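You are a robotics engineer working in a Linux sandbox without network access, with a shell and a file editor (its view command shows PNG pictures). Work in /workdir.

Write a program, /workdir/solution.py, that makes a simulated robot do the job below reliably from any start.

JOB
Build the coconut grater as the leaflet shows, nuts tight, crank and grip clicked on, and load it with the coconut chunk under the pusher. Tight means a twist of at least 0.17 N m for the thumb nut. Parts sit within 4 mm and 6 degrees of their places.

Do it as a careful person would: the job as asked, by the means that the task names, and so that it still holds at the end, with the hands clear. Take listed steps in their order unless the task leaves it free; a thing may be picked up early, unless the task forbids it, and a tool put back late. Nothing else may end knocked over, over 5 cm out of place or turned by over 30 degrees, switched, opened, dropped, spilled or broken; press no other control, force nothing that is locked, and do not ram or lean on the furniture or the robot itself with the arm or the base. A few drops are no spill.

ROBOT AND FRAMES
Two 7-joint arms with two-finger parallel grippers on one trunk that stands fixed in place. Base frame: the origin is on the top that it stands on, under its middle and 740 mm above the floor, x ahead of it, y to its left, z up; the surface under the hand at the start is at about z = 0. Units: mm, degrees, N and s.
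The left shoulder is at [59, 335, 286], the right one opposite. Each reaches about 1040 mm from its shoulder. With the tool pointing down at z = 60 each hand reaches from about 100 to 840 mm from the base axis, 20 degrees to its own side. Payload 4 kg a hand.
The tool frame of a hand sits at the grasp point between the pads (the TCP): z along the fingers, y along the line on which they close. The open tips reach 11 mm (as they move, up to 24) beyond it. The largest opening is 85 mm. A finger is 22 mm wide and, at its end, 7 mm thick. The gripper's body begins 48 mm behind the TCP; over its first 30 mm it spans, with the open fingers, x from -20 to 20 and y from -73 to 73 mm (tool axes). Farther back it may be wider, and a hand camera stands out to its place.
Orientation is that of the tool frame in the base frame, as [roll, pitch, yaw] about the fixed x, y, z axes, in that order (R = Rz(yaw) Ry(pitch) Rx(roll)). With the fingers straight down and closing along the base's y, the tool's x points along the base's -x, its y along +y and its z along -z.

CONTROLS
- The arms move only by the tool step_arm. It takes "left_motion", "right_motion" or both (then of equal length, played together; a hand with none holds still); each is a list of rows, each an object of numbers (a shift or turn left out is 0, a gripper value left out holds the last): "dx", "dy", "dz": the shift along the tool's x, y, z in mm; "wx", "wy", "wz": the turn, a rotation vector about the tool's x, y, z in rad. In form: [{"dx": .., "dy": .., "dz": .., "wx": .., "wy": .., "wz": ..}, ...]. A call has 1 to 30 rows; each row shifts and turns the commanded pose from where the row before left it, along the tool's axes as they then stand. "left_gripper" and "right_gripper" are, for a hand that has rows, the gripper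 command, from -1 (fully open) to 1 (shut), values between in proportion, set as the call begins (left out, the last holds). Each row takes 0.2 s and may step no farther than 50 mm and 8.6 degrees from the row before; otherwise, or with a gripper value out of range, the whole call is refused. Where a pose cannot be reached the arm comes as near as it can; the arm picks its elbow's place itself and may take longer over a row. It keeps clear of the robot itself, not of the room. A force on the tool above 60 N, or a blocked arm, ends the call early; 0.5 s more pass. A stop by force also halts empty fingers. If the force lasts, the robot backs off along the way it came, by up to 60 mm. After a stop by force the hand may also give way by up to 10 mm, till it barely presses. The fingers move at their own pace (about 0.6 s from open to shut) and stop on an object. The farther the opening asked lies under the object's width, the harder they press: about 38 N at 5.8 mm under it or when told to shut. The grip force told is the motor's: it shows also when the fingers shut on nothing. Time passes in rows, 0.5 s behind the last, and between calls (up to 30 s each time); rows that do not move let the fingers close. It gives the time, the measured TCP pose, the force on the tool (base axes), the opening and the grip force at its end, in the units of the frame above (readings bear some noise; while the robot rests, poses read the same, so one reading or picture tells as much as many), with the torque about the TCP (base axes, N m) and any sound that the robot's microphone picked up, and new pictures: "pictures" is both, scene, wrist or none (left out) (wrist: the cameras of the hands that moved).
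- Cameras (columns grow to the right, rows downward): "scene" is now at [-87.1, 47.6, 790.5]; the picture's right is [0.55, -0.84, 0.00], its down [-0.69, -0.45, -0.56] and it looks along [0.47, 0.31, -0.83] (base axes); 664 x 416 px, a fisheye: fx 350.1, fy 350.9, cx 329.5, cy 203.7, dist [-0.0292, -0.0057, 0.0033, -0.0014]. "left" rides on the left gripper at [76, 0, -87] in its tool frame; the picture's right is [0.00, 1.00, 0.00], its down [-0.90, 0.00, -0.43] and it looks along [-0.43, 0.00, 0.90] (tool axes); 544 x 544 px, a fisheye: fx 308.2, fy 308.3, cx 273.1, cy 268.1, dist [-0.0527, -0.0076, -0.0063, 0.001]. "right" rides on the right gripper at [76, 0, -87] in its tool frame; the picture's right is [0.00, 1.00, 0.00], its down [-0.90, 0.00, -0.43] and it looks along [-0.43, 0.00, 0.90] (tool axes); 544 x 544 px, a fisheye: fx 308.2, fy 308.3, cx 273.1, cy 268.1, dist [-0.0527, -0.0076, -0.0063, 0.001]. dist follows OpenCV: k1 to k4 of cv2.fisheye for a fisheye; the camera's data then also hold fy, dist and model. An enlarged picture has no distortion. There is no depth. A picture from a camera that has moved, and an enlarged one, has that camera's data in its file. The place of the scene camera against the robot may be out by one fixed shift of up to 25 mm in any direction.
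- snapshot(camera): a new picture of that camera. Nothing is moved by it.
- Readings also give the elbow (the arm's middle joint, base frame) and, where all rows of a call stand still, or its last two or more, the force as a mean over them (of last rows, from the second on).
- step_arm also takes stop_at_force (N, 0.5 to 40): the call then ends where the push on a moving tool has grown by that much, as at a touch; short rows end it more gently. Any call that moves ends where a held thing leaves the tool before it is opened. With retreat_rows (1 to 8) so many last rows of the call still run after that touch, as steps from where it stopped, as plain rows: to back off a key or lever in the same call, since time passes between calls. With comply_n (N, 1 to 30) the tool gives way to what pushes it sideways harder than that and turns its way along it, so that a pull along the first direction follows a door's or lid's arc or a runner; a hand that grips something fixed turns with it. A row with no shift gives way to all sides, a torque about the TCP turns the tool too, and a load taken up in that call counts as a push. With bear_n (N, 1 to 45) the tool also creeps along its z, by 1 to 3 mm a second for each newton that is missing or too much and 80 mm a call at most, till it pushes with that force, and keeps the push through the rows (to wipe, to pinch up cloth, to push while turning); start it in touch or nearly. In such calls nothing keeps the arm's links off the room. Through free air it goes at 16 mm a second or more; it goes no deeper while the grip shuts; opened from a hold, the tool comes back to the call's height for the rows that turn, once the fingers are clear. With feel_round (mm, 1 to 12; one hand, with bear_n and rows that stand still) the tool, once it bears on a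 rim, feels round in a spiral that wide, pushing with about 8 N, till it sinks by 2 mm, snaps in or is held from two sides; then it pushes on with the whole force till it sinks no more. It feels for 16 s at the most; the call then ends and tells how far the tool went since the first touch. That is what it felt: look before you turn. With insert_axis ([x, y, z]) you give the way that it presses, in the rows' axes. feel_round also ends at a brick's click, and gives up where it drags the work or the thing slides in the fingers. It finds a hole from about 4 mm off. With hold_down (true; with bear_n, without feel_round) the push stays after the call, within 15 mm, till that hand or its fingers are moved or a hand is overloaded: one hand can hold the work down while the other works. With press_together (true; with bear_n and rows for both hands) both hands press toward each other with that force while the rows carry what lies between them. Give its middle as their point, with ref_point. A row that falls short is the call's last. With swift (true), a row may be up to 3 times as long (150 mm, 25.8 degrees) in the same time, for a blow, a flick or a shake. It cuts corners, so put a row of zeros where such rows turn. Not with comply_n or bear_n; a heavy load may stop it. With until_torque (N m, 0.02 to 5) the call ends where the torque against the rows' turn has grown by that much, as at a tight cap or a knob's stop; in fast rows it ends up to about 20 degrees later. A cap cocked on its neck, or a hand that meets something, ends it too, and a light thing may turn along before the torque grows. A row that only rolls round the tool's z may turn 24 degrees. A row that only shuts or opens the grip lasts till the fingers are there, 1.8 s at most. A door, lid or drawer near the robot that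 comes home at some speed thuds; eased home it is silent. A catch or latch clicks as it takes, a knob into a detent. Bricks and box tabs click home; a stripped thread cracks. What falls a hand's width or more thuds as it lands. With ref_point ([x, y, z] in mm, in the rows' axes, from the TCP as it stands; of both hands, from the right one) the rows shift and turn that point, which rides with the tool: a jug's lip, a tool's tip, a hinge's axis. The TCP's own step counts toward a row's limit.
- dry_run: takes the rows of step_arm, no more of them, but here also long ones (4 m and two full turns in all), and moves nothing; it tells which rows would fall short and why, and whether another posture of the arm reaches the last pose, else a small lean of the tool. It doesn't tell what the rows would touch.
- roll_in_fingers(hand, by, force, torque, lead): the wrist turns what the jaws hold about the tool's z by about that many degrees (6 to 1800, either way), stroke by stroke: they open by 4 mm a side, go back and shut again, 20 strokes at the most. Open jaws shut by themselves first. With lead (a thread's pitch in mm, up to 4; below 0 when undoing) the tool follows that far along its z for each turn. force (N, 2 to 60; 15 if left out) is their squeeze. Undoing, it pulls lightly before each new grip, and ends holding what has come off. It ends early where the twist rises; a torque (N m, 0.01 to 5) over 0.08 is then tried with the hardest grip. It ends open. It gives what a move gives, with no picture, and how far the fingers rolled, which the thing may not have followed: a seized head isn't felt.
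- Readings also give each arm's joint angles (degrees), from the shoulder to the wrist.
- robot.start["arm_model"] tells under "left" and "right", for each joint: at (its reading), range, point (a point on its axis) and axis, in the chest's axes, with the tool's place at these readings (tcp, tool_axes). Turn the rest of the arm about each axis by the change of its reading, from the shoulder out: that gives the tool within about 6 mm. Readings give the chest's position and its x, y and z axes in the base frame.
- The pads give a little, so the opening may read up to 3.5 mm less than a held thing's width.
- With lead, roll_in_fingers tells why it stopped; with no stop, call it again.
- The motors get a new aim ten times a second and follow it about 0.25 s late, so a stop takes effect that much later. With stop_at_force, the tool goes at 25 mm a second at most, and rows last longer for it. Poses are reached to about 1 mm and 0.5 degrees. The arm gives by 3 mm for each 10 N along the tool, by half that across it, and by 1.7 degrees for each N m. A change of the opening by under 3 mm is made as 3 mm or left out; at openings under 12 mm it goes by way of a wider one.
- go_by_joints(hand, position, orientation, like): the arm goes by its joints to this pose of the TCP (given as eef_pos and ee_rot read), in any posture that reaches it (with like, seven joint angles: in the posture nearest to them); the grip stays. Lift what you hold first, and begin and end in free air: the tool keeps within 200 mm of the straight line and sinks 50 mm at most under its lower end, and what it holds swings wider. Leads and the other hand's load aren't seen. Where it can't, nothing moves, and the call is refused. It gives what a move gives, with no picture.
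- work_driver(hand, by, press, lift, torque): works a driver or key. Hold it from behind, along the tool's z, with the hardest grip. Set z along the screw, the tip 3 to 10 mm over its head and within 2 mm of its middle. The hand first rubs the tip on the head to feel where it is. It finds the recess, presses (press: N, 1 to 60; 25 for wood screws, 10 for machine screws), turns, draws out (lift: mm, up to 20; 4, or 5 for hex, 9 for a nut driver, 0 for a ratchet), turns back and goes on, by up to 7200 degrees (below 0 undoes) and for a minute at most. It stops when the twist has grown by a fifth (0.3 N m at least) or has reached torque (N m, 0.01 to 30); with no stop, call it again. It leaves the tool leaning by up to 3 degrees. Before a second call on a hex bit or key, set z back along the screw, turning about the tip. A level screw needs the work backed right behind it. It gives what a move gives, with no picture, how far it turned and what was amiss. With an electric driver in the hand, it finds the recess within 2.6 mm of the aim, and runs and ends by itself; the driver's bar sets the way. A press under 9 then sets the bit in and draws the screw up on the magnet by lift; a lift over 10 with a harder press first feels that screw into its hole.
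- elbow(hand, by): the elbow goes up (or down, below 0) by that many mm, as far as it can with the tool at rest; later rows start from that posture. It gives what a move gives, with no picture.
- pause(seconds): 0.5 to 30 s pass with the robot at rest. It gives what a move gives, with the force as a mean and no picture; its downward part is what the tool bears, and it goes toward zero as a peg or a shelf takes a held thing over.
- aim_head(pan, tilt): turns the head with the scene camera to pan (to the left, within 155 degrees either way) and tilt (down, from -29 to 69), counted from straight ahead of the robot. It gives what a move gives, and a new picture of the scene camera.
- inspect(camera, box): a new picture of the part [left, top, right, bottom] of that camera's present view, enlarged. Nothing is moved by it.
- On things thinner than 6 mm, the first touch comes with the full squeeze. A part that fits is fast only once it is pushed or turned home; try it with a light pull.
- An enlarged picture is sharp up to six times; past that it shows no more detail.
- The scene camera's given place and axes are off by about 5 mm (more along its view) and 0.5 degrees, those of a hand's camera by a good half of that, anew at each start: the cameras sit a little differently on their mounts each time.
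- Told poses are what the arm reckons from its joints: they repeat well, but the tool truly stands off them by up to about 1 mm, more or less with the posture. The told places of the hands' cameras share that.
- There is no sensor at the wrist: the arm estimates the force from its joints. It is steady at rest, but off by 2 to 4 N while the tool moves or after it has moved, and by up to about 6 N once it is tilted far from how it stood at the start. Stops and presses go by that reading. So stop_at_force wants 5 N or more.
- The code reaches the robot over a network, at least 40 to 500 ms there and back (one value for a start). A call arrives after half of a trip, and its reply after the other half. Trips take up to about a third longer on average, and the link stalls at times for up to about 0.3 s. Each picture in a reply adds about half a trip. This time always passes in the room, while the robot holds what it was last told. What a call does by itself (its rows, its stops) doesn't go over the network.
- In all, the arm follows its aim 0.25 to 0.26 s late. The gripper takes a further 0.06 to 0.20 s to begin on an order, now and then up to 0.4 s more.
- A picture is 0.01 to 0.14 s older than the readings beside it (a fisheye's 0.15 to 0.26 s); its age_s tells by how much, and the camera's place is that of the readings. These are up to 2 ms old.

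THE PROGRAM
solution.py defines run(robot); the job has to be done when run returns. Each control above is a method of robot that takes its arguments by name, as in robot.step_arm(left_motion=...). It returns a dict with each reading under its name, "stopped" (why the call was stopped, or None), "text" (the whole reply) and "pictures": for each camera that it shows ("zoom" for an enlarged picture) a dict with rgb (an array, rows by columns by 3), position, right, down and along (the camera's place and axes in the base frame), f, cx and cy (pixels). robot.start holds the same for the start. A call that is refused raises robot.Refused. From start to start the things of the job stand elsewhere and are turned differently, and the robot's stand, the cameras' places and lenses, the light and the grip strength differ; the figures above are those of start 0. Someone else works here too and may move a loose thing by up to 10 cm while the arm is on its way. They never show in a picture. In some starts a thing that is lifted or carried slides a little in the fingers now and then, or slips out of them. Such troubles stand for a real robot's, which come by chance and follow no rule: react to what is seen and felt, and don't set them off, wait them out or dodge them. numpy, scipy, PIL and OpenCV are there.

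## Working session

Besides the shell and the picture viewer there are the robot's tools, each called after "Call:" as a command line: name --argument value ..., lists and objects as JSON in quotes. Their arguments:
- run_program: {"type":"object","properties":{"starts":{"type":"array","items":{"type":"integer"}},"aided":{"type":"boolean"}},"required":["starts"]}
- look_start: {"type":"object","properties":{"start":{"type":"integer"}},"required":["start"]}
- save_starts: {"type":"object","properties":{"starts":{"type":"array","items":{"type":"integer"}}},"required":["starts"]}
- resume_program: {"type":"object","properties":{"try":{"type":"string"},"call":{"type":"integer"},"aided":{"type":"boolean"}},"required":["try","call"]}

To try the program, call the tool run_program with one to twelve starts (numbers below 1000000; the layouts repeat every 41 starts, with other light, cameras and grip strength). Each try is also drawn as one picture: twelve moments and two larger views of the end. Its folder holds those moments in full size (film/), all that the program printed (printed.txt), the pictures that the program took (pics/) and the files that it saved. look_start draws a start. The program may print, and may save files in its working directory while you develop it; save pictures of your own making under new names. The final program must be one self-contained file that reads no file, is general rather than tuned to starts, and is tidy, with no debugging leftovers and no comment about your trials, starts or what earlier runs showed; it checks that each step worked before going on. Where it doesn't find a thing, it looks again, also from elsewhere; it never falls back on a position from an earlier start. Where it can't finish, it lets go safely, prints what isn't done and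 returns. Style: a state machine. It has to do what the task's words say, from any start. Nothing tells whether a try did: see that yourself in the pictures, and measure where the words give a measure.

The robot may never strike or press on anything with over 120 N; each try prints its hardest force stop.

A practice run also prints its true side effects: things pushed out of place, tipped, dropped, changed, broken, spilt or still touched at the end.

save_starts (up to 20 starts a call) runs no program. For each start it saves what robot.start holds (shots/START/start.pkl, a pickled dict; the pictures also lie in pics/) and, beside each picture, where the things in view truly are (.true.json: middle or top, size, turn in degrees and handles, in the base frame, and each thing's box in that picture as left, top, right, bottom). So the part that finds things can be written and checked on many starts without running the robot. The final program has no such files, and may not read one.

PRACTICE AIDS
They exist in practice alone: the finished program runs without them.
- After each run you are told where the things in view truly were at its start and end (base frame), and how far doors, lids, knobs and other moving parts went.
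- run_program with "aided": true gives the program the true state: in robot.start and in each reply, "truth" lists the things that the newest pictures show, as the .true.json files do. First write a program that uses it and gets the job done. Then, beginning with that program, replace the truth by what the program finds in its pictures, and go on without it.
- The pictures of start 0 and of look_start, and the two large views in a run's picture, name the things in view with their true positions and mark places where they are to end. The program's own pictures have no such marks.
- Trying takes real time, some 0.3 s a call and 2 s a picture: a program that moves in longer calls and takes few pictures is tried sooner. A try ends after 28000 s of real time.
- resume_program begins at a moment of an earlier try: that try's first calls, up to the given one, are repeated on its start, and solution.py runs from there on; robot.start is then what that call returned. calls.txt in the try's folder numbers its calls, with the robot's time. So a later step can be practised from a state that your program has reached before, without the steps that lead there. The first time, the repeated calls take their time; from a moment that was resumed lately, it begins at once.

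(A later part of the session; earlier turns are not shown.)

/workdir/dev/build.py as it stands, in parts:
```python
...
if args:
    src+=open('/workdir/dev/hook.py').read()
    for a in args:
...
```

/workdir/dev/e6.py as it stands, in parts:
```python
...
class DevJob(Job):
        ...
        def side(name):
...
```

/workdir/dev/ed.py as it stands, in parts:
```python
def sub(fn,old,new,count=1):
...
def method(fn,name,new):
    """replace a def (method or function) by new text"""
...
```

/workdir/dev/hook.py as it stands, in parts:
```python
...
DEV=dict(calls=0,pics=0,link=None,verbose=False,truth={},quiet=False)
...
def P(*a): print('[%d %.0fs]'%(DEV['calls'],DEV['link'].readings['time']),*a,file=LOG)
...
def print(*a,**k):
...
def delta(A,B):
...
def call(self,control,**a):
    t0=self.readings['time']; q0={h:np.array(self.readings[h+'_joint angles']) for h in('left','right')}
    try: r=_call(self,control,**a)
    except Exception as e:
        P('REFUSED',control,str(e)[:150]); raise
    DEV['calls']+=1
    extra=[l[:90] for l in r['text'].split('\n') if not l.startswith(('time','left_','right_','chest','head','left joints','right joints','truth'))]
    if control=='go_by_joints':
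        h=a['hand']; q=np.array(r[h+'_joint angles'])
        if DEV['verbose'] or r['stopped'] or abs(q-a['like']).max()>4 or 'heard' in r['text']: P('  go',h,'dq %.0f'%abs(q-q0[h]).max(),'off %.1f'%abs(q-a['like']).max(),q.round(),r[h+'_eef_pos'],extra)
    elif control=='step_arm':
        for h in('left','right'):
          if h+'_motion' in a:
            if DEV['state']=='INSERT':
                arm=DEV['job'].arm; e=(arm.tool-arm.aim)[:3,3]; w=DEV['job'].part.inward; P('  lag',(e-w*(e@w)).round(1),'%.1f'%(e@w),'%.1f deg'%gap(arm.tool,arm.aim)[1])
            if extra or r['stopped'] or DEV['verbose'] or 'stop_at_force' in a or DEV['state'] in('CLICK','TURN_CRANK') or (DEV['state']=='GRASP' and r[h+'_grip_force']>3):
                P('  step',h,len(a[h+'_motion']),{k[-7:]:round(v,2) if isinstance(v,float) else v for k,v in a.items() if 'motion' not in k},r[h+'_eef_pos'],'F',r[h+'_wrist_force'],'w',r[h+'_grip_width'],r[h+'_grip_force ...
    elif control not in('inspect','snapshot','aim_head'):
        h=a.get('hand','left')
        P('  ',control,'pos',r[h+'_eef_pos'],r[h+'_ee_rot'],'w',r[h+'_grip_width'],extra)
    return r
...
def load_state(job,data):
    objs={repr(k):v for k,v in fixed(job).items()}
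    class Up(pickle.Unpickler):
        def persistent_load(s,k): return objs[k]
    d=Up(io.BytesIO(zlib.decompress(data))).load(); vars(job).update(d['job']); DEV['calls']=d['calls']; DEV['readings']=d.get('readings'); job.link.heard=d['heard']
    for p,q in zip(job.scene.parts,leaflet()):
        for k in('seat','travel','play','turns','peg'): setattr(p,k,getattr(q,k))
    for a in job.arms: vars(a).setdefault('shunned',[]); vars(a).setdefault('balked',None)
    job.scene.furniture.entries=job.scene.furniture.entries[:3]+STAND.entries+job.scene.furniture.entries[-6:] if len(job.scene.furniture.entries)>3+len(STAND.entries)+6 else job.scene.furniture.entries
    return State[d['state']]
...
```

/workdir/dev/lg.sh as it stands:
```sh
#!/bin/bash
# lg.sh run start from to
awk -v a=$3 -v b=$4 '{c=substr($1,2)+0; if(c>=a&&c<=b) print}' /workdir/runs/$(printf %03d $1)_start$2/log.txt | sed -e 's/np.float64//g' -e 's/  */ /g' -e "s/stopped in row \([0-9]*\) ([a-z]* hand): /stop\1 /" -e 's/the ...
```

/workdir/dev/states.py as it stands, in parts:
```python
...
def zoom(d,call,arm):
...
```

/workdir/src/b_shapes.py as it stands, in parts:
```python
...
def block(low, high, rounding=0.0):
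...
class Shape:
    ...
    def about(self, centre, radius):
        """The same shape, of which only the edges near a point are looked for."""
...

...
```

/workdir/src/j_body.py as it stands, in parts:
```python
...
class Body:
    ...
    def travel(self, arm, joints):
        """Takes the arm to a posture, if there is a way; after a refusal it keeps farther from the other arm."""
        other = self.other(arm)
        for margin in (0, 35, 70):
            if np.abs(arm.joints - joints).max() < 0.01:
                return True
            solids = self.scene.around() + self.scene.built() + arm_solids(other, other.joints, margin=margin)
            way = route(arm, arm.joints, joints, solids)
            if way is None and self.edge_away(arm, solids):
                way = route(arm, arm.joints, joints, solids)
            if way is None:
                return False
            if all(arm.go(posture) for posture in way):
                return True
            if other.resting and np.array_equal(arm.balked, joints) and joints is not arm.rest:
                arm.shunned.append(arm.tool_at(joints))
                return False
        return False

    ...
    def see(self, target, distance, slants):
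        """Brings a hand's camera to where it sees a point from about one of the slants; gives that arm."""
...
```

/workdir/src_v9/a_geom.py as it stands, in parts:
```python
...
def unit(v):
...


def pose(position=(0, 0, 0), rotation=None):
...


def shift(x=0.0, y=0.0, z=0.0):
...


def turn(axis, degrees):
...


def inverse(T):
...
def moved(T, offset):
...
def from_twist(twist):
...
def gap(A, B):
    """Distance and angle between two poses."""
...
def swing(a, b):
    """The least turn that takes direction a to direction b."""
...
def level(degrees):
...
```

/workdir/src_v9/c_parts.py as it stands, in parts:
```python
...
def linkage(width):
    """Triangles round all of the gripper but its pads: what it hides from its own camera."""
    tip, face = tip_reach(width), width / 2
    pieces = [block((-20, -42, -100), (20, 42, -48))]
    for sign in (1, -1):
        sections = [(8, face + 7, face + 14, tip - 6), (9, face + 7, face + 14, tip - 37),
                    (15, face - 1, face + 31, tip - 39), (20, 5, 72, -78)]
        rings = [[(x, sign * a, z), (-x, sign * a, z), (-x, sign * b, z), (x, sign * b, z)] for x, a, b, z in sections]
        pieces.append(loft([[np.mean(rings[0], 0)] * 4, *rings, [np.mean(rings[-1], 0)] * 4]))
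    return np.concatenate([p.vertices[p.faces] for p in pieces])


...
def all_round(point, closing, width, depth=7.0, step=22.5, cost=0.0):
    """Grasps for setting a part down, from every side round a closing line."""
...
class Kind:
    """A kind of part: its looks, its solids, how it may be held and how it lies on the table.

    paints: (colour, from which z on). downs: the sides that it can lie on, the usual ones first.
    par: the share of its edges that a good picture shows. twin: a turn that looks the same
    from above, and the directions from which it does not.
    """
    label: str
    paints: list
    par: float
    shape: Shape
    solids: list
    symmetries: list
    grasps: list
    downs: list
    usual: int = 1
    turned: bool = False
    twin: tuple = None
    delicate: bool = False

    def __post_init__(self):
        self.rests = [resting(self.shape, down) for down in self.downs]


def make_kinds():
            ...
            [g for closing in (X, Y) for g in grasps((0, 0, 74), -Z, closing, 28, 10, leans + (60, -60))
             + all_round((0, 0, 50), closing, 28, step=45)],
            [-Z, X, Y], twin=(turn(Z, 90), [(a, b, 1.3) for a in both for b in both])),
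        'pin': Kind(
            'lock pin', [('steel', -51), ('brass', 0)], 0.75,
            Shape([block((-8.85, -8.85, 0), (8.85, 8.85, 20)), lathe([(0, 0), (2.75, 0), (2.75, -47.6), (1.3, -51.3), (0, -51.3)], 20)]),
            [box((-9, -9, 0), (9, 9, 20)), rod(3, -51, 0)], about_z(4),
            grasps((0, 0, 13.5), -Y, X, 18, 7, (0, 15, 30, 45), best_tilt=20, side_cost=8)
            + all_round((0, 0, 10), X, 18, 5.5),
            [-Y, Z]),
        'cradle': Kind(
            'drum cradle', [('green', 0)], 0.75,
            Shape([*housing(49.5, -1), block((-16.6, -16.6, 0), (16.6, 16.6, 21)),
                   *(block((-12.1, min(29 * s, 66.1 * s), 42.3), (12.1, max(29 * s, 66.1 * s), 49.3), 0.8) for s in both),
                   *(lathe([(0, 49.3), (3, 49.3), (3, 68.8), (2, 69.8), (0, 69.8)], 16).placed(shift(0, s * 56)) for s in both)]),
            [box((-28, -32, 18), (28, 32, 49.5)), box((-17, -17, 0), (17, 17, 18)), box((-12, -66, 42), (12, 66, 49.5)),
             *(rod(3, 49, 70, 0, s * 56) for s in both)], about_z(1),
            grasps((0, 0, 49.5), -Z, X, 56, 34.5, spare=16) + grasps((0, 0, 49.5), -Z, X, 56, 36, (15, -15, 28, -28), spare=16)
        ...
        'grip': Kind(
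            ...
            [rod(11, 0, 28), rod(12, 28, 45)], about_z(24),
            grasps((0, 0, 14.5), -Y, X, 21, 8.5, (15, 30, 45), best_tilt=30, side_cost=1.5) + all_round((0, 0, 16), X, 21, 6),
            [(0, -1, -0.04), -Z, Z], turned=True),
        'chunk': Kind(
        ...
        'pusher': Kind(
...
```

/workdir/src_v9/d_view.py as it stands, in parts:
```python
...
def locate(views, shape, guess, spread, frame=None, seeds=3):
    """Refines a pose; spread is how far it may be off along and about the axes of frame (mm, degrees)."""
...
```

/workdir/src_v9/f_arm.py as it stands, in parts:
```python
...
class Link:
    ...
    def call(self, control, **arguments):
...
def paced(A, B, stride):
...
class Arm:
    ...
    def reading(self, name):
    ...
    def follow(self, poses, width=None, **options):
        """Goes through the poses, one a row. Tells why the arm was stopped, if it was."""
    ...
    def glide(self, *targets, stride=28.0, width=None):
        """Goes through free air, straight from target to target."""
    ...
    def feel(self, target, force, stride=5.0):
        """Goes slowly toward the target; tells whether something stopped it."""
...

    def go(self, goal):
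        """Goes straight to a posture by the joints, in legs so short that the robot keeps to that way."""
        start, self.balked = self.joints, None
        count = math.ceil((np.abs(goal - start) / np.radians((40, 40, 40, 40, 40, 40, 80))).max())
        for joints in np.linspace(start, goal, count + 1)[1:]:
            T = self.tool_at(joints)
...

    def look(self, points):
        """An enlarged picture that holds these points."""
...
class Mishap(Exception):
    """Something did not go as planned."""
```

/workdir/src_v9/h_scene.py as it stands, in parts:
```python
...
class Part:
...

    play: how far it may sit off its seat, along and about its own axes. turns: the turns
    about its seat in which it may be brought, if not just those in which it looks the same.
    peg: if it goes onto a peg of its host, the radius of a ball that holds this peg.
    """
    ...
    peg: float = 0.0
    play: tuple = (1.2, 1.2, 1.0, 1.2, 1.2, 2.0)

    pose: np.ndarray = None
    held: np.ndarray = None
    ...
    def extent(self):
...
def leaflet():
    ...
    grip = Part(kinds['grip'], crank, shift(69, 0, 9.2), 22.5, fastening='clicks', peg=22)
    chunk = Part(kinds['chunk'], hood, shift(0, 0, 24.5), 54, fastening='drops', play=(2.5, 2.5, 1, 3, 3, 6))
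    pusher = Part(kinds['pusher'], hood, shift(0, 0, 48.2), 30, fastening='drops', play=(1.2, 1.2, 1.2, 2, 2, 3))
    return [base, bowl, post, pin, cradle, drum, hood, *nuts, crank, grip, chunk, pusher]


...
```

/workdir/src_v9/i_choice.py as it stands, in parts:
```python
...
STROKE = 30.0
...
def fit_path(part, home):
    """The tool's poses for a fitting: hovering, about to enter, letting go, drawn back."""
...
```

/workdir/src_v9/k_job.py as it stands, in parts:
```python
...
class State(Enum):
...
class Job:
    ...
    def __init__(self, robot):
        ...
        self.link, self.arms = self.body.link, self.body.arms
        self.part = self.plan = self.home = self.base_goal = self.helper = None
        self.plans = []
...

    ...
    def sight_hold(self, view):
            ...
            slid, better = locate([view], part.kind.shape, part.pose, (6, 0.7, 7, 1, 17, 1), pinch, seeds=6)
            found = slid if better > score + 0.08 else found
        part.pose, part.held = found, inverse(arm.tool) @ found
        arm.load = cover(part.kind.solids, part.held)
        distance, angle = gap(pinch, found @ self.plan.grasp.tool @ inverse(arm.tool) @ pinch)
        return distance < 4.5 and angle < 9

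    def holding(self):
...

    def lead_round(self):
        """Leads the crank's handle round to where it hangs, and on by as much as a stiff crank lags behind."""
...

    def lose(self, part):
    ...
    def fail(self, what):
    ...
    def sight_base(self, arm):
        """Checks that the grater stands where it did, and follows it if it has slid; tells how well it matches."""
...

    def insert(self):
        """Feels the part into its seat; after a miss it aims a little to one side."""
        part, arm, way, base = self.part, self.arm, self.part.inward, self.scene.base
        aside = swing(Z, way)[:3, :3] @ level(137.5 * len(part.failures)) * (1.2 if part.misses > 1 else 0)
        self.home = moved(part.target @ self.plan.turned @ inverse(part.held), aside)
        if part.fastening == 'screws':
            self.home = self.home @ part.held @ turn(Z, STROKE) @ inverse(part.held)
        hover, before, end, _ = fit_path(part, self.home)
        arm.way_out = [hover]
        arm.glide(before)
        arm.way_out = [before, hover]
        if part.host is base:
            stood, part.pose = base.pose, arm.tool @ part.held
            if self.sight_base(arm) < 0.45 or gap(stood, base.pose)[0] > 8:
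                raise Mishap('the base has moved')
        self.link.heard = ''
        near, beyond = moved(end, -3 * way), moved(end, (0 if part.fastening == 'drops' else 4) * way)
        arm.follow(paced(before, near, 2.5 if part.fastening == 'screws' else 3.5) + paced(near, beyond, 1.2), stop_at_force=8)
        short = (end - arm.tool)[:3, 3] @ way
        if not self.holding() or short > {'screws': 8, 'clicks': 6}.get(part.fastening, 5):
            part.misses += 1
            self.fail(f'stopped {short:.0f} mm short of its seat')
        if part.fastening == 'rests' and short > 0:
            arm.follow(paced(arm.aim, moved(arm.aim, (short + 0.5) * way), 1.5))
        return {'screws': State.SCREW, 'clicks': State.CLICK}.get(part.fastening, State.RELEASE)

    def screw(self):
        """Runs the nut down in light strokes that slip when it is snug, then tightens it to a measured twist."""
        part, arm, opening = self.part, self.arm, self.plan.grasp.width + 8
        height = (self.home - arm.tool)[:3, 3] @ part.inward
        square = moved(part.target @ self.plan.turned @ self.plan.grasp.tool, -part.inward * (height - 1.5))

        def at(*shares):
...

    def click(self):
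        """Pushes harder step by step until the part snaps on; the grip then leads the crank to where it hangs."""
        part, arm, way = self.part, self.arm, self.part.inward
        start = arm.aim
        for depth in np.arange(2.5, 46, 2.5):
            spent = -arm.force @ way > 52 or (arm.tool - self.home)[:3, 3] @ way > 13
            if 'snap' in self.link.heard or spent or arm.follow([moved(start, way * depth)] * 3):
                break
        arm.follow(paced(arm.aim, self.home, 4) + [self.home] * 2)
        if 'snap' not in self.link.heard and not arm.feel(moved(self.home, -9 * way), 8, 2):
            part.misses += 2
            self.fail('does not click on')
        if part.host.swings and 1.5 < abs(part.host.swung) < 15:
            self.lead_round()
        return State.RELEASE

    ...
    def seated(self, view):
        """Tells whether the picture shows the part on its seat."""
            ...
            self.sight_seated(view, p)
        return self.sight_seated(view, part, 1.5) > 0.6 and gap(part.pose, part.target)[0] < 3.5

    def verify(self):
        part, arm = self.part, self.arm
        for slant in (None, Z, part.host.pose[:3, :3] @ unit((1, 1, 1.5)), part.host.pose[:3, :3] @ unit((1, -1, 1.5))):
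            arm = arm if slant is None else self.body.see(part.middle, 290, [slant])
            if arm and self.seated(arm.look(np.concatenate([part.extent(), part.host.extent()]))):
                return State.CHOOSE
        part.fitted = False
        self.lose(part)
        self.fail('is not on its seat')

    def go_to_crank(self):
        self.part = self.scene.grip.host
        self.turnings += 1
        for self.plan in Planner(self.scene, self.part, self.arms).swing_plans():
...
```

```bash
cd /workdir && python3 - <<'EOF'
from PIL import Image
import glob
for f in sorted(glob.glob('runs/002_start0/pics/*zoom.png')+glob.glob('pics/leaf*.png')+glob.glob('runs/00[345]_start0/pics/*zoom.png')): print(f,Image.open(f).size)
fs=sorted(glob.glob('runs/002_start0/pics/*zoom.png'))
W=Image.new('RGB',(1600,1000))
for i,f in enumerate(fs[:6]):
    im=Image.open(f).convert('RGB'); im.thumbnail((530,500)); W.paste(im,((i%3)*533,(i//3)*500))
W.save('pics/a.jpg',quality=90)
EOF
```

```text
pics/leaf0.png (2176, 544)
pics/leaf1.png (2176, 544)
pics/leaf2.png (2176, 544)
runs/002_start0/pics/001_zoom.png (664, 664)
runs/003_start0/pics/003_zoom.png (664, 664)
runs/003_start0/pics/004_zoom.png (664, 664)
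runs/003_start0/pics/005_zoom.png (664, 664)
runs/003_start0/pics/006_zoom.png (664, 664)
runs/003_start0/pics/007_zoom.png (664, 664)
runs/004_start0/pics/005_zoom.png (544, 544)
runs/004_start0/pics/006_zoom.png (544, 544)
runs/004_start0/pics/007_zoom.png (544, 544)
runs/004_start0/pics/008_zoom.png (544, 544)
runs/004_start0/pics/009_zoom.png (544, 544)
runs/004_start0/pics/010_zoom.png (544, 544)
runs/004_start0/pics/011_zoom.png (544, 544)
runs/004_start0/pics/012_zoom.png (544, 544)
runs/004_start0/pics/013_zoom.png (544, 544)
runs/004_start0/pics/014_zoom.png (544, 544)
runs/004_start0/pics/015_zoom.png (544, 544)
runs/004_start0/pics/016_zoom.png (544, 544)
runs/005_start0/pics/006_zoom.png (544, 544)
runs/005_start0/pics/012_zoom.png (544, 544)
runs/005_start0/pics/018_zoom.png (544, 544)
runs/005_start0/pics/024_zoom.png (544, 544)
runs/005_start0/pics/030_zoom.png (544, 544)
runs/005_start0/pics/036_zoom.png (544, 544)
runs/005_start0/pics/042_zoom.png (544, 544)
runs/005_start0/pics/048_zoom.png (544, 544)
runs/005_start0/pics/054_zoom.png (544, 544)
runs/005_start0/pics/060_zoom.png (544, 544)
runs/005_start0/pics/066_zoom.png (544, 544)
runs/005_start0/pics/072_zoom.png (544, 544)
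runs/005_start0/pics/077_zoom.png (544, 544)
runs/005_start0/pics/084_zoom.png (544, 544)
runs/005_start0/pics/090_zoom.png (544, 544)
runs/005_start0/pics/095_zoom.png (544, 544)
runs/005_start0/pics/101_zoom.png (544, 544)
runs/005_start0/pics/106_zoom.png (544, 544)
runs/005_start0/pics/113_zoom.png (544, 544)
runs/005_start0/pics/119_zoom.png (544, 544)
runs/005_start0/pics/124_zoom.png (544, 544)
runs/005_start0/pics/130_zoom.png (544, 544)
runs/005_start0/pics/135_zoom.png (544, 544)
runs/005_start0/pics/141_zoom.png (544, 544)
runs/005_start0/pics/147_zoom.png (544, 544)
runs/005_start0/pics/153_zoom.png (544, 544)
runs/005_start0/pics/159_zoom.png (544, 544)
runs/005_start0/pics/164_zoom.png (544, 544)
runs/005_start0/pics/170_zoom.png (544, 544)
runs/005_start0/pics/176_zoom.png (544, 544)
runs/005_start0/pics/181_zoom.png (544, 544)
runs/005_start0/pics/187_zoom.png (544, 544)
runs/005_start0/pics/192_zoom.png (544, 544)
runs/005_start0/pics/201_zoom.png (544, 544)
runs/005_start0/pics/206_zoom.png (544, 544)
runs/005_start0/pics/212_zoom.png (544, 544)
runs/005_start0/pics/217_zoom.png (544, 544)
runs/005_start0/pics/223_zoom.png (544, 544)
runs/005_start0/pics/228_zoom.png (544, 544)
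runs/005_start0/pics/234_zoom.png (544, 544)
runs/005_start0/pics/239_zoom.png (544, 544)
runs/005_start0/pics/244_zoom.png (544, 544)
runs/005_start0/pics/250_zoom.png (544, 544)
runs/005_start0/pics/255_zoom.png (544, 544)
runs/005_start0/pics/260_zoom.png (544, 544)
runs/005_start0/pics/266_zoom.png (544, 544)
runs/005_start0/pics/271_zoom.png (544, 544)
runs/005_start0/pics/276_zoom.png (544, 544)
runs/005_start0/pics/282_zoom.png (544, 544)
runs/005_start0/pics/287_zoom.png (544, 544)
runs/005_start0/pics/292_zoom.png (544, 544)
runs/005_start0/pics/298_zoom.png (544, 544)
runs/005_start0/pics/303_zoom.png (544, 544)
runs/005_start0/pics/309_zoom.png (544, 544)
runs/005_start0/pics/314_zoom.png (544, 544)
runs/005_start0/pics/319_zoom.png (544, 544)
runs/005_start0/pics/324_zoom.png (544, 544)
runs/005_start0/pics/331_zoom.png (544, 544)
runs/005_start0/pics/336_zoom.png (544, 544)
runs/005_start0/pics/341_zoom.png (544, 544)
runs/005_start0/pics/346_zoom.png (544, 544)
runs/005_start0/pics/352_zoom.png (544, 544)
runs/005_start0/pics/358_zoom.png (544, 544)
runs/005_start0/pics/364_zoom.png (544, 544)
runs/005_start0/pics/369_zoom.png (544, 544)
runs/005_start0/pics/374_zoom.png (544, 544)
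runs/005_start0/pics/379_zoom.png (544, 544)
```

View /workdir/pics/a.jpg

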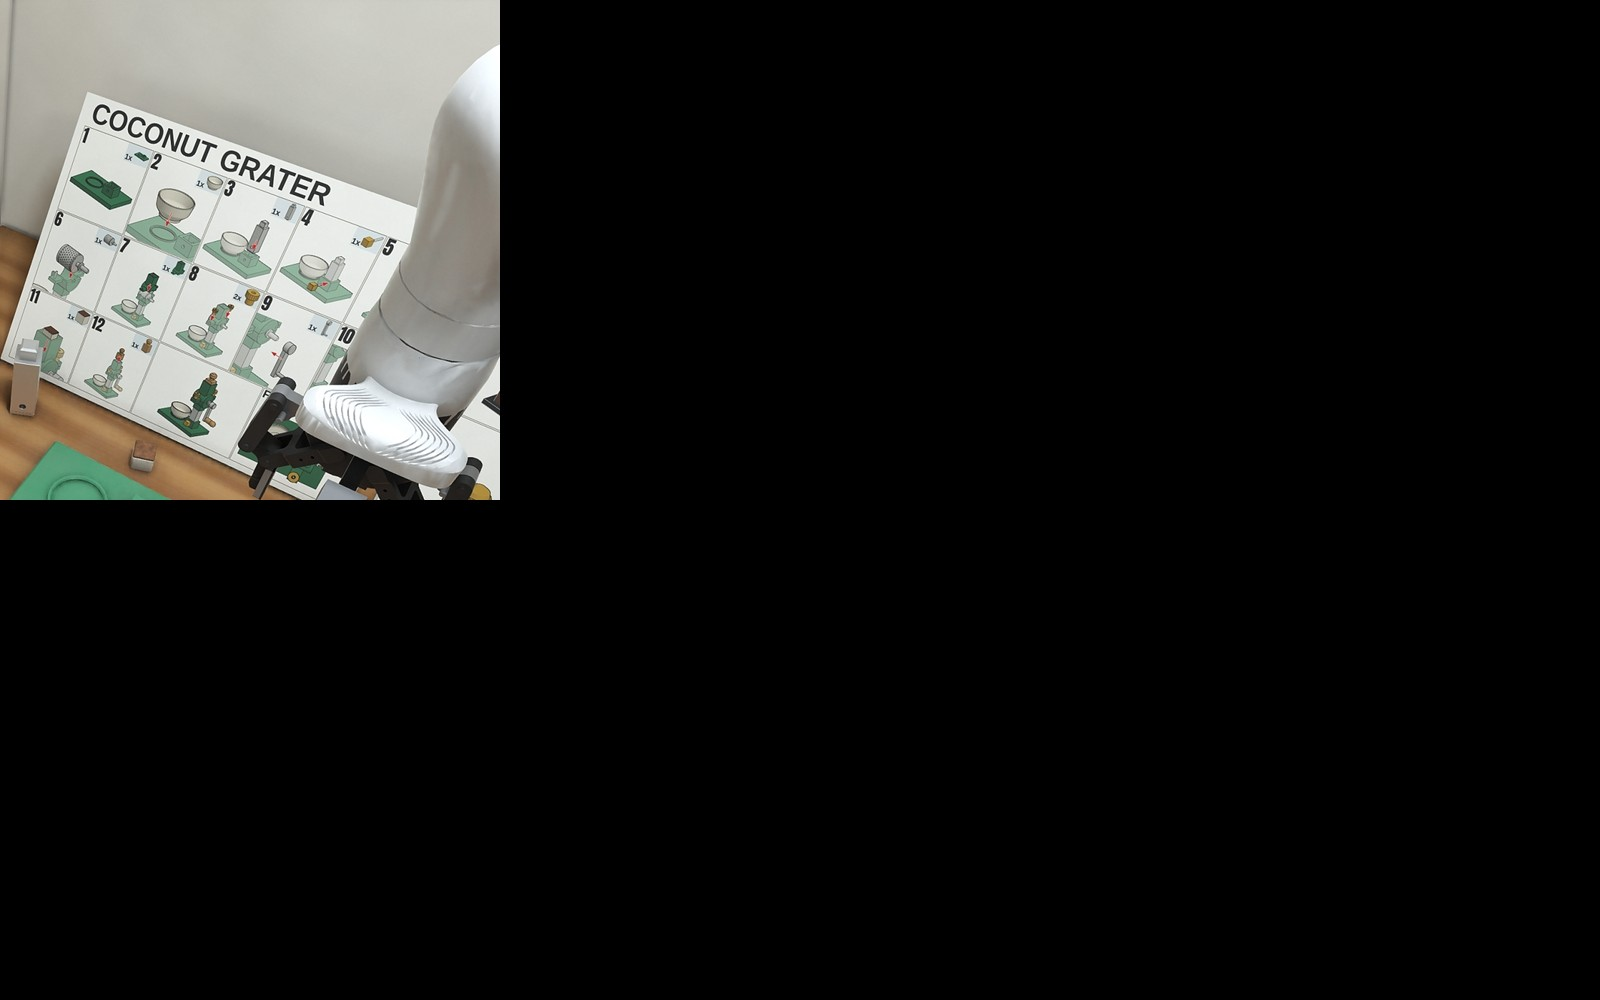

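```bash
cd /workdir && python3 - <<'EOF'
from PIL import Image
import glob
fs=sorted(glob.glob('runs/004_start0/pics/*zoom.png'))
W=Image.new('RGB',(1600,1200))
for i,f in enumerate(fs[:12]):
    im=Image.open(f).convert('RGB'); im.thumbnail((400,400)); W.paste(im,((i%4)*400,(i//4)*400))
W.save('pics/a.jpg',quality=90)
EOF
```

```text
(no output)
```

View /workdir/pics/a.jpg

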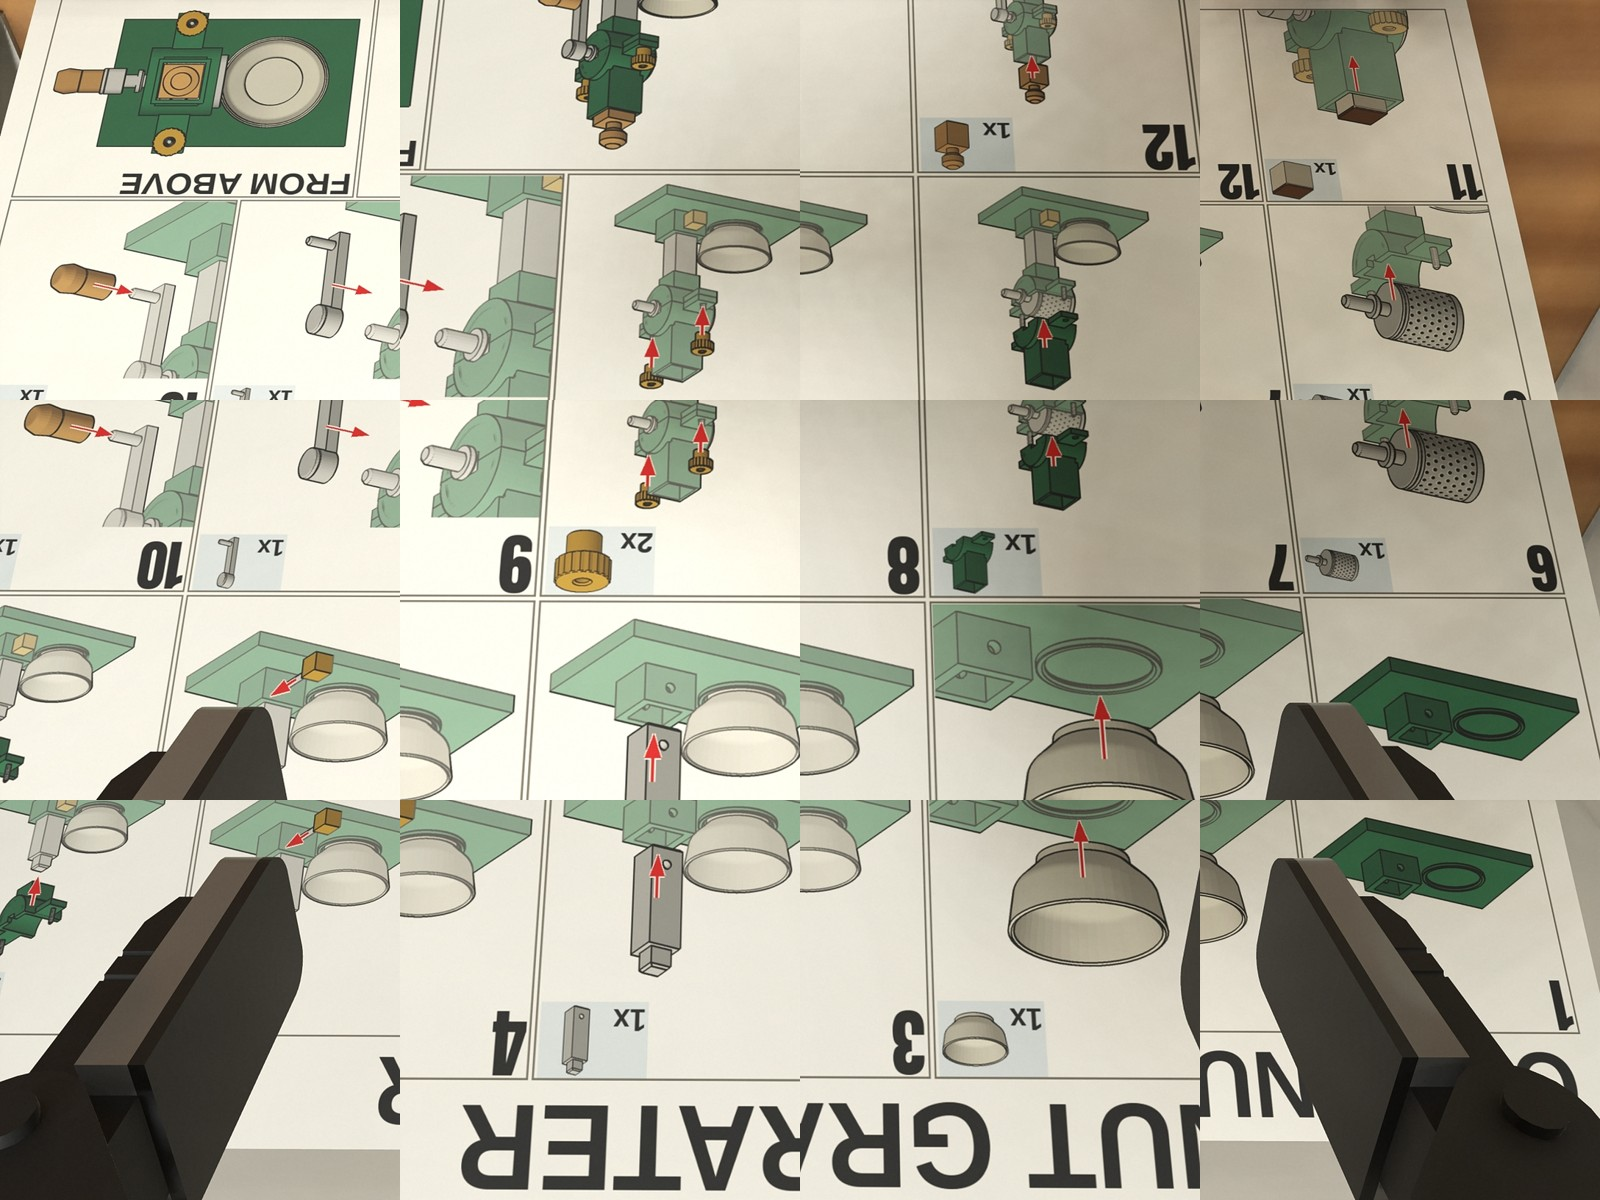

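```bash
cd /workdir && cat > /tmp/e.py <<'EOF'
exec(open('/workdir/dev/ed.py').read())
# palm screen
sub('c_parts.py','block((-20, -42, -100), (20, 42, -48))','block((-11.5, -42, -100), (11.5, 42, -48))')
# pin tip
sub('c_parts.py','''    from above, and the directions from which it does not.
''','''    from above, and the directions from which it does not. tip: a ball round a slender end that leads the way.
''')
sub('c_parts.py','''    twin: tuple = None
''','''    twin: tuple = None
    tip: tuple = None
''')
sub('c_parts.py','''            + all_round((0, 0, 10), X, 18, 5.5),
            [-Y, Z]),''','''            + all_round((0, 0, 10), X, 18, 5.5),
            [-Y, Z], tip=((0, 0, -47), 10)),''')
sub('k_job.py','''            found = slid if better > score + 0.08 else found
''','''            found = slid if better > score + 0.08 else found
        if part.kind.tip:
            tipped, score = locate([view], part.kind.shape.about(*part.kind.tip), found, (0.15, 0.7, 0.15, 0.7, 5, 0.7), pinch)
            found = tipped if score > 0.6 else found
''')
# chunk
sub('h_scene.py','''    play: how far it may sit off its seat, along and about its own axes. turns: the turns
    about its seat in which it may be brought, if not just those in which it looks the same.
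''','''    play: how far it may sit off its seat, along and about its own axes, and slack: how far at the most.
    turns: the turns about its seat in which it may be brought, if not just those in which it looks the same.
''')
sub('h_scene.py','''    play: tuple = (1.2, 1.2, 1.0, 1.2, 1.2, 2.0)
''','''    play: tuple = (1.2, 1.2, 1.0, 1.2, 1.2, 2.0)
    slack: float = 3.5
''')
sub('h_scene.py',"play=(2.5, 2.5, 1, 3, 3, 6))","play=(3.5, 3.5, 1.2, 5, 5, 6), slack=10)")
sub('h_scene.py',"play=(1.2, 1.2, 1.2, 2, 2, 3))","play=(1.2, 1.2, 1.5, 2, 2, 3), slack=5)")
sub('k_job.py',"gap(part.pose, part.target)[0] < 3.5","gap(part.pose, part.target)[0] < part.slack")
method('k_job.py','verify','''
    def verify(self):
        """Looks whether the part is on its seat: from where the hand is, then from above, then aslant."""
        part, arm = self.part, self.arm
        rise = 8 if part.fastening == 'drops' else 1.5
        for slant in (None, Z, *(part.host.pose[:3, :3] @ unit((1, side, rise)) for side in (1, -1))):
            arm = arm if slant is None else self.body.see(part.middle, 290, [slant])
            if arm and self.seated(arm.look(np.concatenate([part.extent(), part.host.extent()]))):
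                return State.CHOOSE
        part.fitted = False
        self.lose(part)
        self.fail('is not on its seat')
''')
# insert
method('k_job.py','insert','''
    def insert(self):
        """Feels the part into its seat; after two misses it aims a little to one side."""
        part, arm, way, base = self.part, self.arm, self.part.inward, self.scene.base
        aside = swing(Z, way)[:3, :3] @ level(137.5 * len(part.failures)) * (1.2 if part.misses > 1 else 0)
        turned = self.plan.turned @ turn(Z, STROKE if part.fastening == 'screws' else 0)

        def path():
            self.home = moved(part.target @ turned @ inverse(part.held), aside)
            return fit_path(part, self.home)[:3]

        hover, before, end = path()
        arm.way_out = [hover]
        arm.glide(before)
        arm.way_out = [before, hover]
        if part.host is base:
            stood, part.pose = base.pose, arm.tool @ part.held
            if self.sight_base(arm) < 0.45 or gap(stood, base.pose)[0] > 8:
                raise Mishap('the base has moved')
            _, before, end = path()
        self.link.heard, self.free_force = '', arm.force
        near, beyond = moved(end, -3 * way), moved(end, (0 if part.fastening == 'drops' else 4) * way)
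        rows = paced(arm.aim, before, 3) + paced(before, near, 2.5 if part.fastening == 'screws' else 3.5) + paced(near, beyond, 1.2)
        arm.follow(rows, stop_at_force=8)
        short = (end - arm.tool)[:3, 3] @ way
        if not self.holding() or short > {'screws': 8, 'clicks': 6}.get(part.fastening, 5):
            part.misses += 1
            self.fail(f'stopped {short:.0f} mm short of its seat')
        if part.fastening == 'rests' and short > 0:
            arm.follow(paced(arm.aim, moved(arm.aim, (short + 0.5) * way), 1.5))
        return {'screws': State.SCREW, 'clicks': State.CLICK}.get(part.fastening, State.RELEASE)
''')
sub('k_job.py',"self.part = self.plan = self.home = self.base_goal = self.helper = None","self.part = self.plan = self.home = self.free_force = self.base_goal = self.helper = None")
sub('k_job.py','''    def lead_round(self):''','''    def push_on(self, most):
        """Pushes the part one step harder, giving way to the sides and rocking it so that it cannot jam.

        Tells whether the push is still under the most, and the part's seat has not given way.
        """
        part, arm, way = self.part, self.arm, self.part.inward
        force = arm.force - self.free_force
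        push = -force @ way
        if push > most or (arm.tool - self.home)[:3, 3] @ way > 13:
            return False
        sideways = force + push * way
        sideways *= 0.2 * max(1 - 3 / max(np.linalg.norm(sideways), 1), 0)
        aim = pose(arm.aim[:3, 3] + 2.5 * way + sideways, (self.home @ inverse(arm.tool) @ arm.aim)[:3, :3])
        pivot, sway = part.held @ shift(0, 0, part.travel / 2), np.radians(np.clip(push / 8, 0, 3))
        rocks = [aim @ pivot @ from_twist(sway * np.array([0, 0, 0, c, 0.5 * s, 1.5 * s])) @ inverse(pivot)
                 for c, s, _ in map(level, range(0, 361, 45))]
        return not arm.follow([aim] + rocks * (push > 10) + [aim] * 3)

    def lead_round(self):''')
method('k_job.py','click','''
    def click(self):
        """Pushes harder step by step until the part snaps on; the grip then leads the crank to where it hangs."""
        part, arm = self.part, self.arm
        for _ in range(22):
            if 'snap' in self.link.heard or not self.push_on(46):
                break
        arm.follow(paced(arm.aim, self.home, 4) + [self.home] * 2)
        if 'snap' not in self.link.heard and not arm.feel(moved(self.home, -9 * part.inward), 8, 2):
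            part.misses += 2
            self.fail('does not click on')
        if part.host.swings and 1.5 < abs(part.host.swung) < 15:
            self.lead_round()
        return State.RELEASE
''')
# end-to-end grasps
sub('c_parts.py',"+ all_round((0, 0, 16), X, 21, 6),","+ all_round((0, 0, 16), X, 21, 6)\n            + all_round((0, 0, 22.5), Z, 45, 4, 360, 2),")
EOF
python3 /tmp/e.py; grep -n "all_round" src/c_parts.py | head -30; grep -n "!!" runs/045_start22/log.txt; grep -n "!!" runs/045_start10/log.txt
```

```text
78:def all_round(point, closing, width, depth=7.0, step=22.5, cost=0.0):
186:             + all_round((0, 0, 50), closing, 28, step=45)],
193:            + all_round((0, 0, 10), X, 18, 5.5),
203:            + all_round((0, 0, 26), X, 56, 9, 45) + all_round((0, 0, 9), Y, 33, 6, 45)
204:            + [g for s in both for g in all_round((0, 42 * s, 46), X, 24, 5, 45, 1)]
214:            shaft_grasps() + all_round((0, 0, 36), X, 50, step=45), [-Z, X], turned=True),
223:             + all_round((0, 0, 52), closing, 41.5, step=45)] + all_round((0, 0, 22), X, 56, 9, 45),
229:            grasps((0, 0, 18), -Z, X, 24, 8)[:1] + all_round((0, 0, 18), X, 24, 5)[::2],
238:            + all_round((30, 0, 4.5), Z, 9, 5) + all_round((30, 0, 4.5), Y, 15, 3, 45),
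245:            grasps((0, 0, 14.5), -Y, X, 21, 8.5, (15, 30, 45), best_tilt=30, side_cost=1.5) + all_round((0, 0, 16), X, 21, 6)
246:            + all_round((0, 0, 22.5), Z, 45, 4, 360, 2),
252:            grasps((0, 0, 23.6), -Z, X, 24, 6.5, leans)[::2] + all_round((0, 0, 12), X, 24, 5)[::2],
259:            grasps((0, 0, 40), -Z, X, 32, 7.5, leans)[::2] + all_round((0, 0, 24), X, 32)[::2],
197:[227 543s] !! grasp: the grater drum is not where it was
410:[623 1356s] !! carry: the right arm was stopped on its way
433:[650 1407s] !! Not done: crank grip, coconut chunk, pusher
118:[127 373s] !! lift: the right arm did not get through
151:[156 438s] !! insert: the lock pin stopped 49 mm short of its seat
342:[540 1278s] !! carry: there is no way to carry the crank
361:[558 1316s] !! insert: the crank stopped 13 mm short of its seat
425:[628 1464s] !! insert: the crank grip stopped 18 mm short of its seat
466:[669 1543s] !! click: the crank grip does not click on
510:[713 1628s] !! click: the crank grip does not click on
547:[757 1726s] !! insert: the crank grip stopped 9 mm short of its seat
570:[781 1777s] !! insert: the crank grip stopped 7 mm short of its seat
587:[800 1820s] !! align: the right arm did not get through
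589:[800 1820s] !! DEV LIMIT
590:[800 1820s] !! Not done: crank grip, coconut chunk, pusher
```

```bash
cd /workdir && cat > /tmp/e.py <<'EOF'
exec(open('/workdir/dev/ed.py').read())
sub('k_job.py',"[aim] + rocks * (push > 10) + [aim] * 3","[aim] + (rocks if push > 10 else []) + [aim] * 3")
sub('c_parts.py',"all_round((0, 0, 18), X, 24, 5)[::2],","all_round((0, 0, 18), X, 24, 5)[::2] + all_round((0, 0, 12), Z, 24, 3, 360, 2),")
sub('c_parts.py',"all_round((0, 0, 12), X, 24, 5)[::2],","all_round((0, 0, 12), X, 24, 5)[::2]\n            + all_round((0, 0, 12), Z, 24, 5, 90, 1)[:2],")
sub('c_parts.py',"all_round((0, 0, 24), X, 32)[::2],","all_round((0, 0, 24), X, 32)[::2]\n            + all_round((0, 0, 34.5), Z, 69, 5, 360, 2),")
sub('c_parts.py',"Z, 24, 5, 90, 1)[:2]","Z, 24, 5, 360, 1)")
EOF
python3 /tmp/e.py; dev/lg.sh 45 10 528 560 170;  dev/lg.sh 45 10 795 800 170
```

```text
[531 1251s] REFUSED go_by_joints it found no way there; nothing moved
[531 1251s] REFUSED go_by_joints it found no way there; nothing moved
[531 1251s] REFUSED go_by_joints it found no way there; nothing moved
[536 1265s] go right dq 32 off 5.4 [ 18. 6. -16. 86. -64. 31. 0.] [500.8, 121.2, 625.5] []
[536 1265s] REFUSED go_by_joints it found no way there; nothing moved
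[536 1265s] REFUSED go_by_joints it found no way there; nothing moved
[536 1265s] REFUSED go_by_joints it found no way there; nothing moved
[536 1265s] REFUSED go_by_joints it found no way there; nothing moved
[536 1265s] REFUSED go_by_joints it found no way there; nothing moved
[536 1265s] REFUSED go_by_joints it found no way there; nothing moved
[540 1278s] REFUSED go_by_joints it found no way there; nothing moved
[540 1278s] REFUSED go_by_joints it found no way there; nothing moved
[540 1278s] REFUSED go_by_joints it found no way there; nothing moved
[540 1278s] !! carry: there is no way to carry the crank
[540 1278s] RECOVER crank 
[540 1278s] CARRY crank 
[541 1278s] locate crank 0.71 d[-0.9 -0.4 -0.8] r[ 0.6 -1.9 1.3] err[-0.2 0.6 -0.3] y121.0 t66 #139
[543 1289s] STEADY crank 
[544 1292s] go left dq 43 off 4.9 [ 4. -4. 5. 83. -7. 82. 43.] [437.4, 298.3, 473.4] []
[547 1297s] locate base 0.77 d[-0.9 -1.5 -0.1] r[-0. 0. 0.2] err[ 0.3 -0.5 -0.8] y-79.0 t0 #140
[549 1303s] step left 9 {'t_force': 10} [434.0, 242.1, 220.0] F [-2.5, -0.2, 3.1] w 62.0 0.1 
[551 1306s] ALIGN crank right 2.9 [0.42, 0.34, -0.84]
[552 1306s] locate crank 0.74 d[-0.1 -0.3 0.2] r[ 0.6 -0.3 0.6] err[-0.2 0.2 -0.4] y7.0 t88 #141
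[554 1309s] locate group 0.38 d[0.1 0.1 0.1] r[-0.3 0.1 0.6] #142
[554 1309s] locate group 0.39 d[0.2 0.2 0.1] r[-0.5 0.7 0.1] #143
[554 1309s] locate drum 0.31 d[ 0.5 -0.8 0.1] r[-0.2 -0. 1. ] err[-1.7 -3.1 -2.8] y11.0 t90 #144
[554 1309s] locate drum 0.28 d[-0.1 -0. -0.1] r[ 0. 0. -0.] err[-3.4 -1.3 -3. ] y11.0 t90 #145
[555 1309s] locate drumPEG 0.34 d[ 2.4 -0.9 -0. ] r[0. 0. 0.] err[-0.8 -2.2 -2.9] y11.0 t90 #146
[556 1312s] INSERT crank 
[557 1314s] lag [-0.1 -0. 0.3] -0.2 0.3 deg
[558 1316s] lag [0.4 0.1 0.2] -16.6 0.5 deg
[558 1316s] step right 12 {'t_force': 8} [439.4, 157.2, 160.0] F [-1.9, 0.5, 0.8] w 23.6 39.6 ['stop6 force
[558 1316s] !! insert: the crank stopped 13 mm short of its seat
[558 1316s] RECOVER crank 
[559 1318s] step right 3 {'t_force': 25} [440.2, 146.7, 159.8] F [-0.7, 0.9, -0.3] w 23.6 39.9 
[560 1322s] step right 14 {'t_force': 25} [407.6, 143.9, 219.0] F [-1.4, -0.2, 0.3] w 23.6 40.1 
[796 1813s] step left 9 {'t_force': 10} [434.6, 259.9, 219.1] F [-0.4, -0.1, 4.9] w 61.6 0.1 
[798 1817s] ALIGN crank grip right 0.4 [-0.19, 0.46, -0.87]
[799 1817s] locate grip 0.74 d[ 0.2 -0.2 0.2] r[ 0.2 -0. 0.1] err[-1.7 0.7 1. ] y-154.0 t91 #221
[800 1820s] step right 5 {} [465.3, 154.5, 173.7] F [-1.3, -0.8, -0.2] w 0.0 31.5 ['heard: thud', 'stop5 the held thing left the tool; the commanded pose is now the']
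[800 1820s] !! align: the right arm did not get through
[800 1820s] RECOVER crank grip 
[800 1820s] !! DEV LIMIT
[800 1820s] !! Not done: crank grip, coconut chunk, pusher
[800 1820s] end; cpu 204 s
```

```bash
cd /workdir && dev/lg.sh 45 10 519 531 170 | cut -c1-170; grep -c REFUSED runs/045_start*/log.txt; sed -n 525,545p runs/045_start10/calls.txt | cut -c1-150; grep -n "STAND\|def arm_clearance" src/*.py | head
```

```text
[520 1226s] locate crank 0.72 d[ 1.2 -0.7 0.1] r[ 0. 0. -0.2] err[-1.6 1.1 -0.6] y-45.0 t88 #136
[522 1229s] locate crank 0.71 d[ 0.1 -0.3 0.2] r[0. 0. 0.2] err[-1.3 0.8 -0.4] y-45.0 t88 #137
[523 1232s] step right 9 {'t_force': 10} [209.2, 258.7, 26.8] F [-1.5, 0.0, -0.4] w 38.4 0.1 
[524 1234s] step right 3 {'gripper': 1.0} [209.2, 258.7, 27.1] F [-1.5, 0.3, -0.1] w 24.0 39.8 
[524 1234s] LIFT crank 
[526 1239s] CARRY crank 
[527 1239s] locate crank 0.65 d[-0.4 1.2 0.2] r[ 0.3 0.5 -0. ] err[-0.1 0.7 -0.5] y-46.0 t88 #138
[531 1251s] REFUSED go_by_joints it found no way there; nothing moved
[531 1251s] REFUSED go_by_joints it found no way there; nothing moved
[531 1251s] REFUSED go_by_joints it found no way there; nothing moved
runs/045_start10/log.txt:12
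runs/045_start11/log.txt:0
runs/045_start13/log.txt:0
runs/045_start14/log.txt:1
runs/045_start15/log.txt:0
runs/045_start16/log.txt:0
runs/045_start2/log.txt:0
runs/045_start22/log.txt:0
runs/045_start3/log.txt:0
runs/045_start5/log.txt:0
runs/045_start6/log.txt:0
runs/045_start8/log.txt:0
525 1236.5 s step_arm
526 1239.1 s step_arm
527 1239.5 s inspect
528 1242.4 s go_by_joints
529 1245.0 s go_by_joints
530 1247.5 s go_by_joints
531 1250.7 s go_by_joints
532 1254.3 s go_by_joints
533 1256.8 s go_by_joints
534 1259.3 s go_by_joints
535 1262.0 s go_by_joints
536 1264.8 s go_by_joints
537 1269.9 s go_by_joints
538 1272.6 s go_by_joints
539 1275.3 s go_by_joints
540 1278.1 s go_by_joints
541 1279.6 s inspect
542 1284.5 s go_by_joints
543 1288.9 s go_by_joints
544 1292.2 s go_by_joints
545 1295.5 s go_by_joints
src/g_plan.py:38:def arm_clearance(chain, tools, links, solids):
src/h_scene.py:5:STAND = Solids().add(np.eye(4), [
src/h_scene.py:139:            box((fronts.max() + 190, -900, -100), (1200, 900, 1600))]) + STAND
src/j_body.py:81:        return Overview(arm.look_wide(), (STAND + arm_solids(other, other.joints)).hulls())
```

```bash
cd /workdir && cat > /tmp/e.py <<'EOF'
exec(open('/workdir/dev/ed.py').read())
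sub('f_arm.py','''    def go(self, goal):
        """Goes straight to a posture by the joints, in legs so short that the robot keeps to that way."""''','''    def go(self, goal, more_legs=0):
        """Goes straight to a posture by the joints, in legs so short that the robot keeps to that way."""''')
sub('f_arm.py',"np.radians((40, 40, 40, 40, 40, 40, 80))).max())\n","np.radians((40, 40, 40, 40, 40, 40, 80))).max()) + more_legs\n")
sub('j_body.py','''after a refusal it keeps farther from the other arm."""''','''after a refusal in other legs, and farther from the other arm."""''')
sub('j_body.py',"for margin in (0, 35, 70):","for attempt in range(3):")
sub('j_body.py',"margin=margin)","margin=35 * attempt)")
sub('j_body.py',"arm.go(posture) for","arm.go(posture, attempt) for")
s=open('/workdir/dev/hook.py').read()
s=s.replace("P('REFUSED',control,str(e)[:150]); raise","P('REFUSED',control,str(e)[:60],a.get('hand',''),q0.get(a.get('hand'),''),np.round(a.get('like',0)),np.round(a.get('position',0))); raise")
s=s.replace("for k in('seat','travel','play','turns','peg'):","for k in('seat','travel','play','turns','peg','slack'):")
open('/workdir/dev/hook.py','w').write(s)
EOF
python3 /tmp/e.py; cat > dev/e26.py <<'EOF'
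def truth_of(job,cam,*names):
    ts=job.link.call('snapshot',camera=cam).get('truth',[])
    return {n:next((t for t in ts if t['name'].endswith(n)),None) for n in names}
def pin_gap(job,label):
    t=truth_of(job,job.arm.side,'lock pin','grater base'); p,b=t['lock pin'],t['grater base']
    if p and b: P('PINTEST',label,((np.array(p['centre'])-b['centre'])@turn(Z,b['yaw'])[:3,:3]).round(1),'t',p['tilt'],'base',b['centre'],b['yaw'])
    else: P('PINTEST',label,'unseen')
class DevJob(Job):
    def push_on(self,most):
        r=super().push_on(most); arm=self.arm
        if self.part is self.scene.grip:
            t=truth_of(self,arm.side,'grip','grater crank','drum')
            P('  CL',delta(self.home,arm.tool),'T',arm.reading('wrist_torque'),[(v['tilt'],v['yaw'],np.round(v['centre']).tolist()) if v else None for v in t.values()])
        return r
    def release(self):
        part,arm=self.part,self.arm
        if part.kind.label!='lock pin': return super().release()
        way=part.inward; pin_gap(self,'inserted'); keep=DEV['verbose']; DEV['verbose']=True
        for _ in range(4):
            force=arm.force-self.free_force
            if -force@way>10: break
            aim=moved(arm.aim,1.5*way); pivot=part.held@shift(0,0,-20)
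            arm.follow([aim]+[aim@pivot@from_twist(np.radians(1.2)*np.array([0,0,0,c,0.5*s,2*s]))@inverse(pivot) for c,s,_ in map(level,range(0,361,45))]+[aim]*3)
        pin_gap(self,'rocked'); DEV['verbose']=keep
        return super().release()
EOF
python3 dev/build.py dev e26.py && OMP_NUM_THREADS=1 timeout 500 python3 dev/t17.py 1 4 2>&1 | tail -30 | cut -c1-200
```

```text
2938 lines
 1 l1 r2 r6 r2 r4 l2 l2 r1 l4 r4 r4 l2 9s
 4 l1 l1 r4 r2 r2 [hood r11] l2 r2 l2 r2 [grip l9] r2 l1 l2 32s
```

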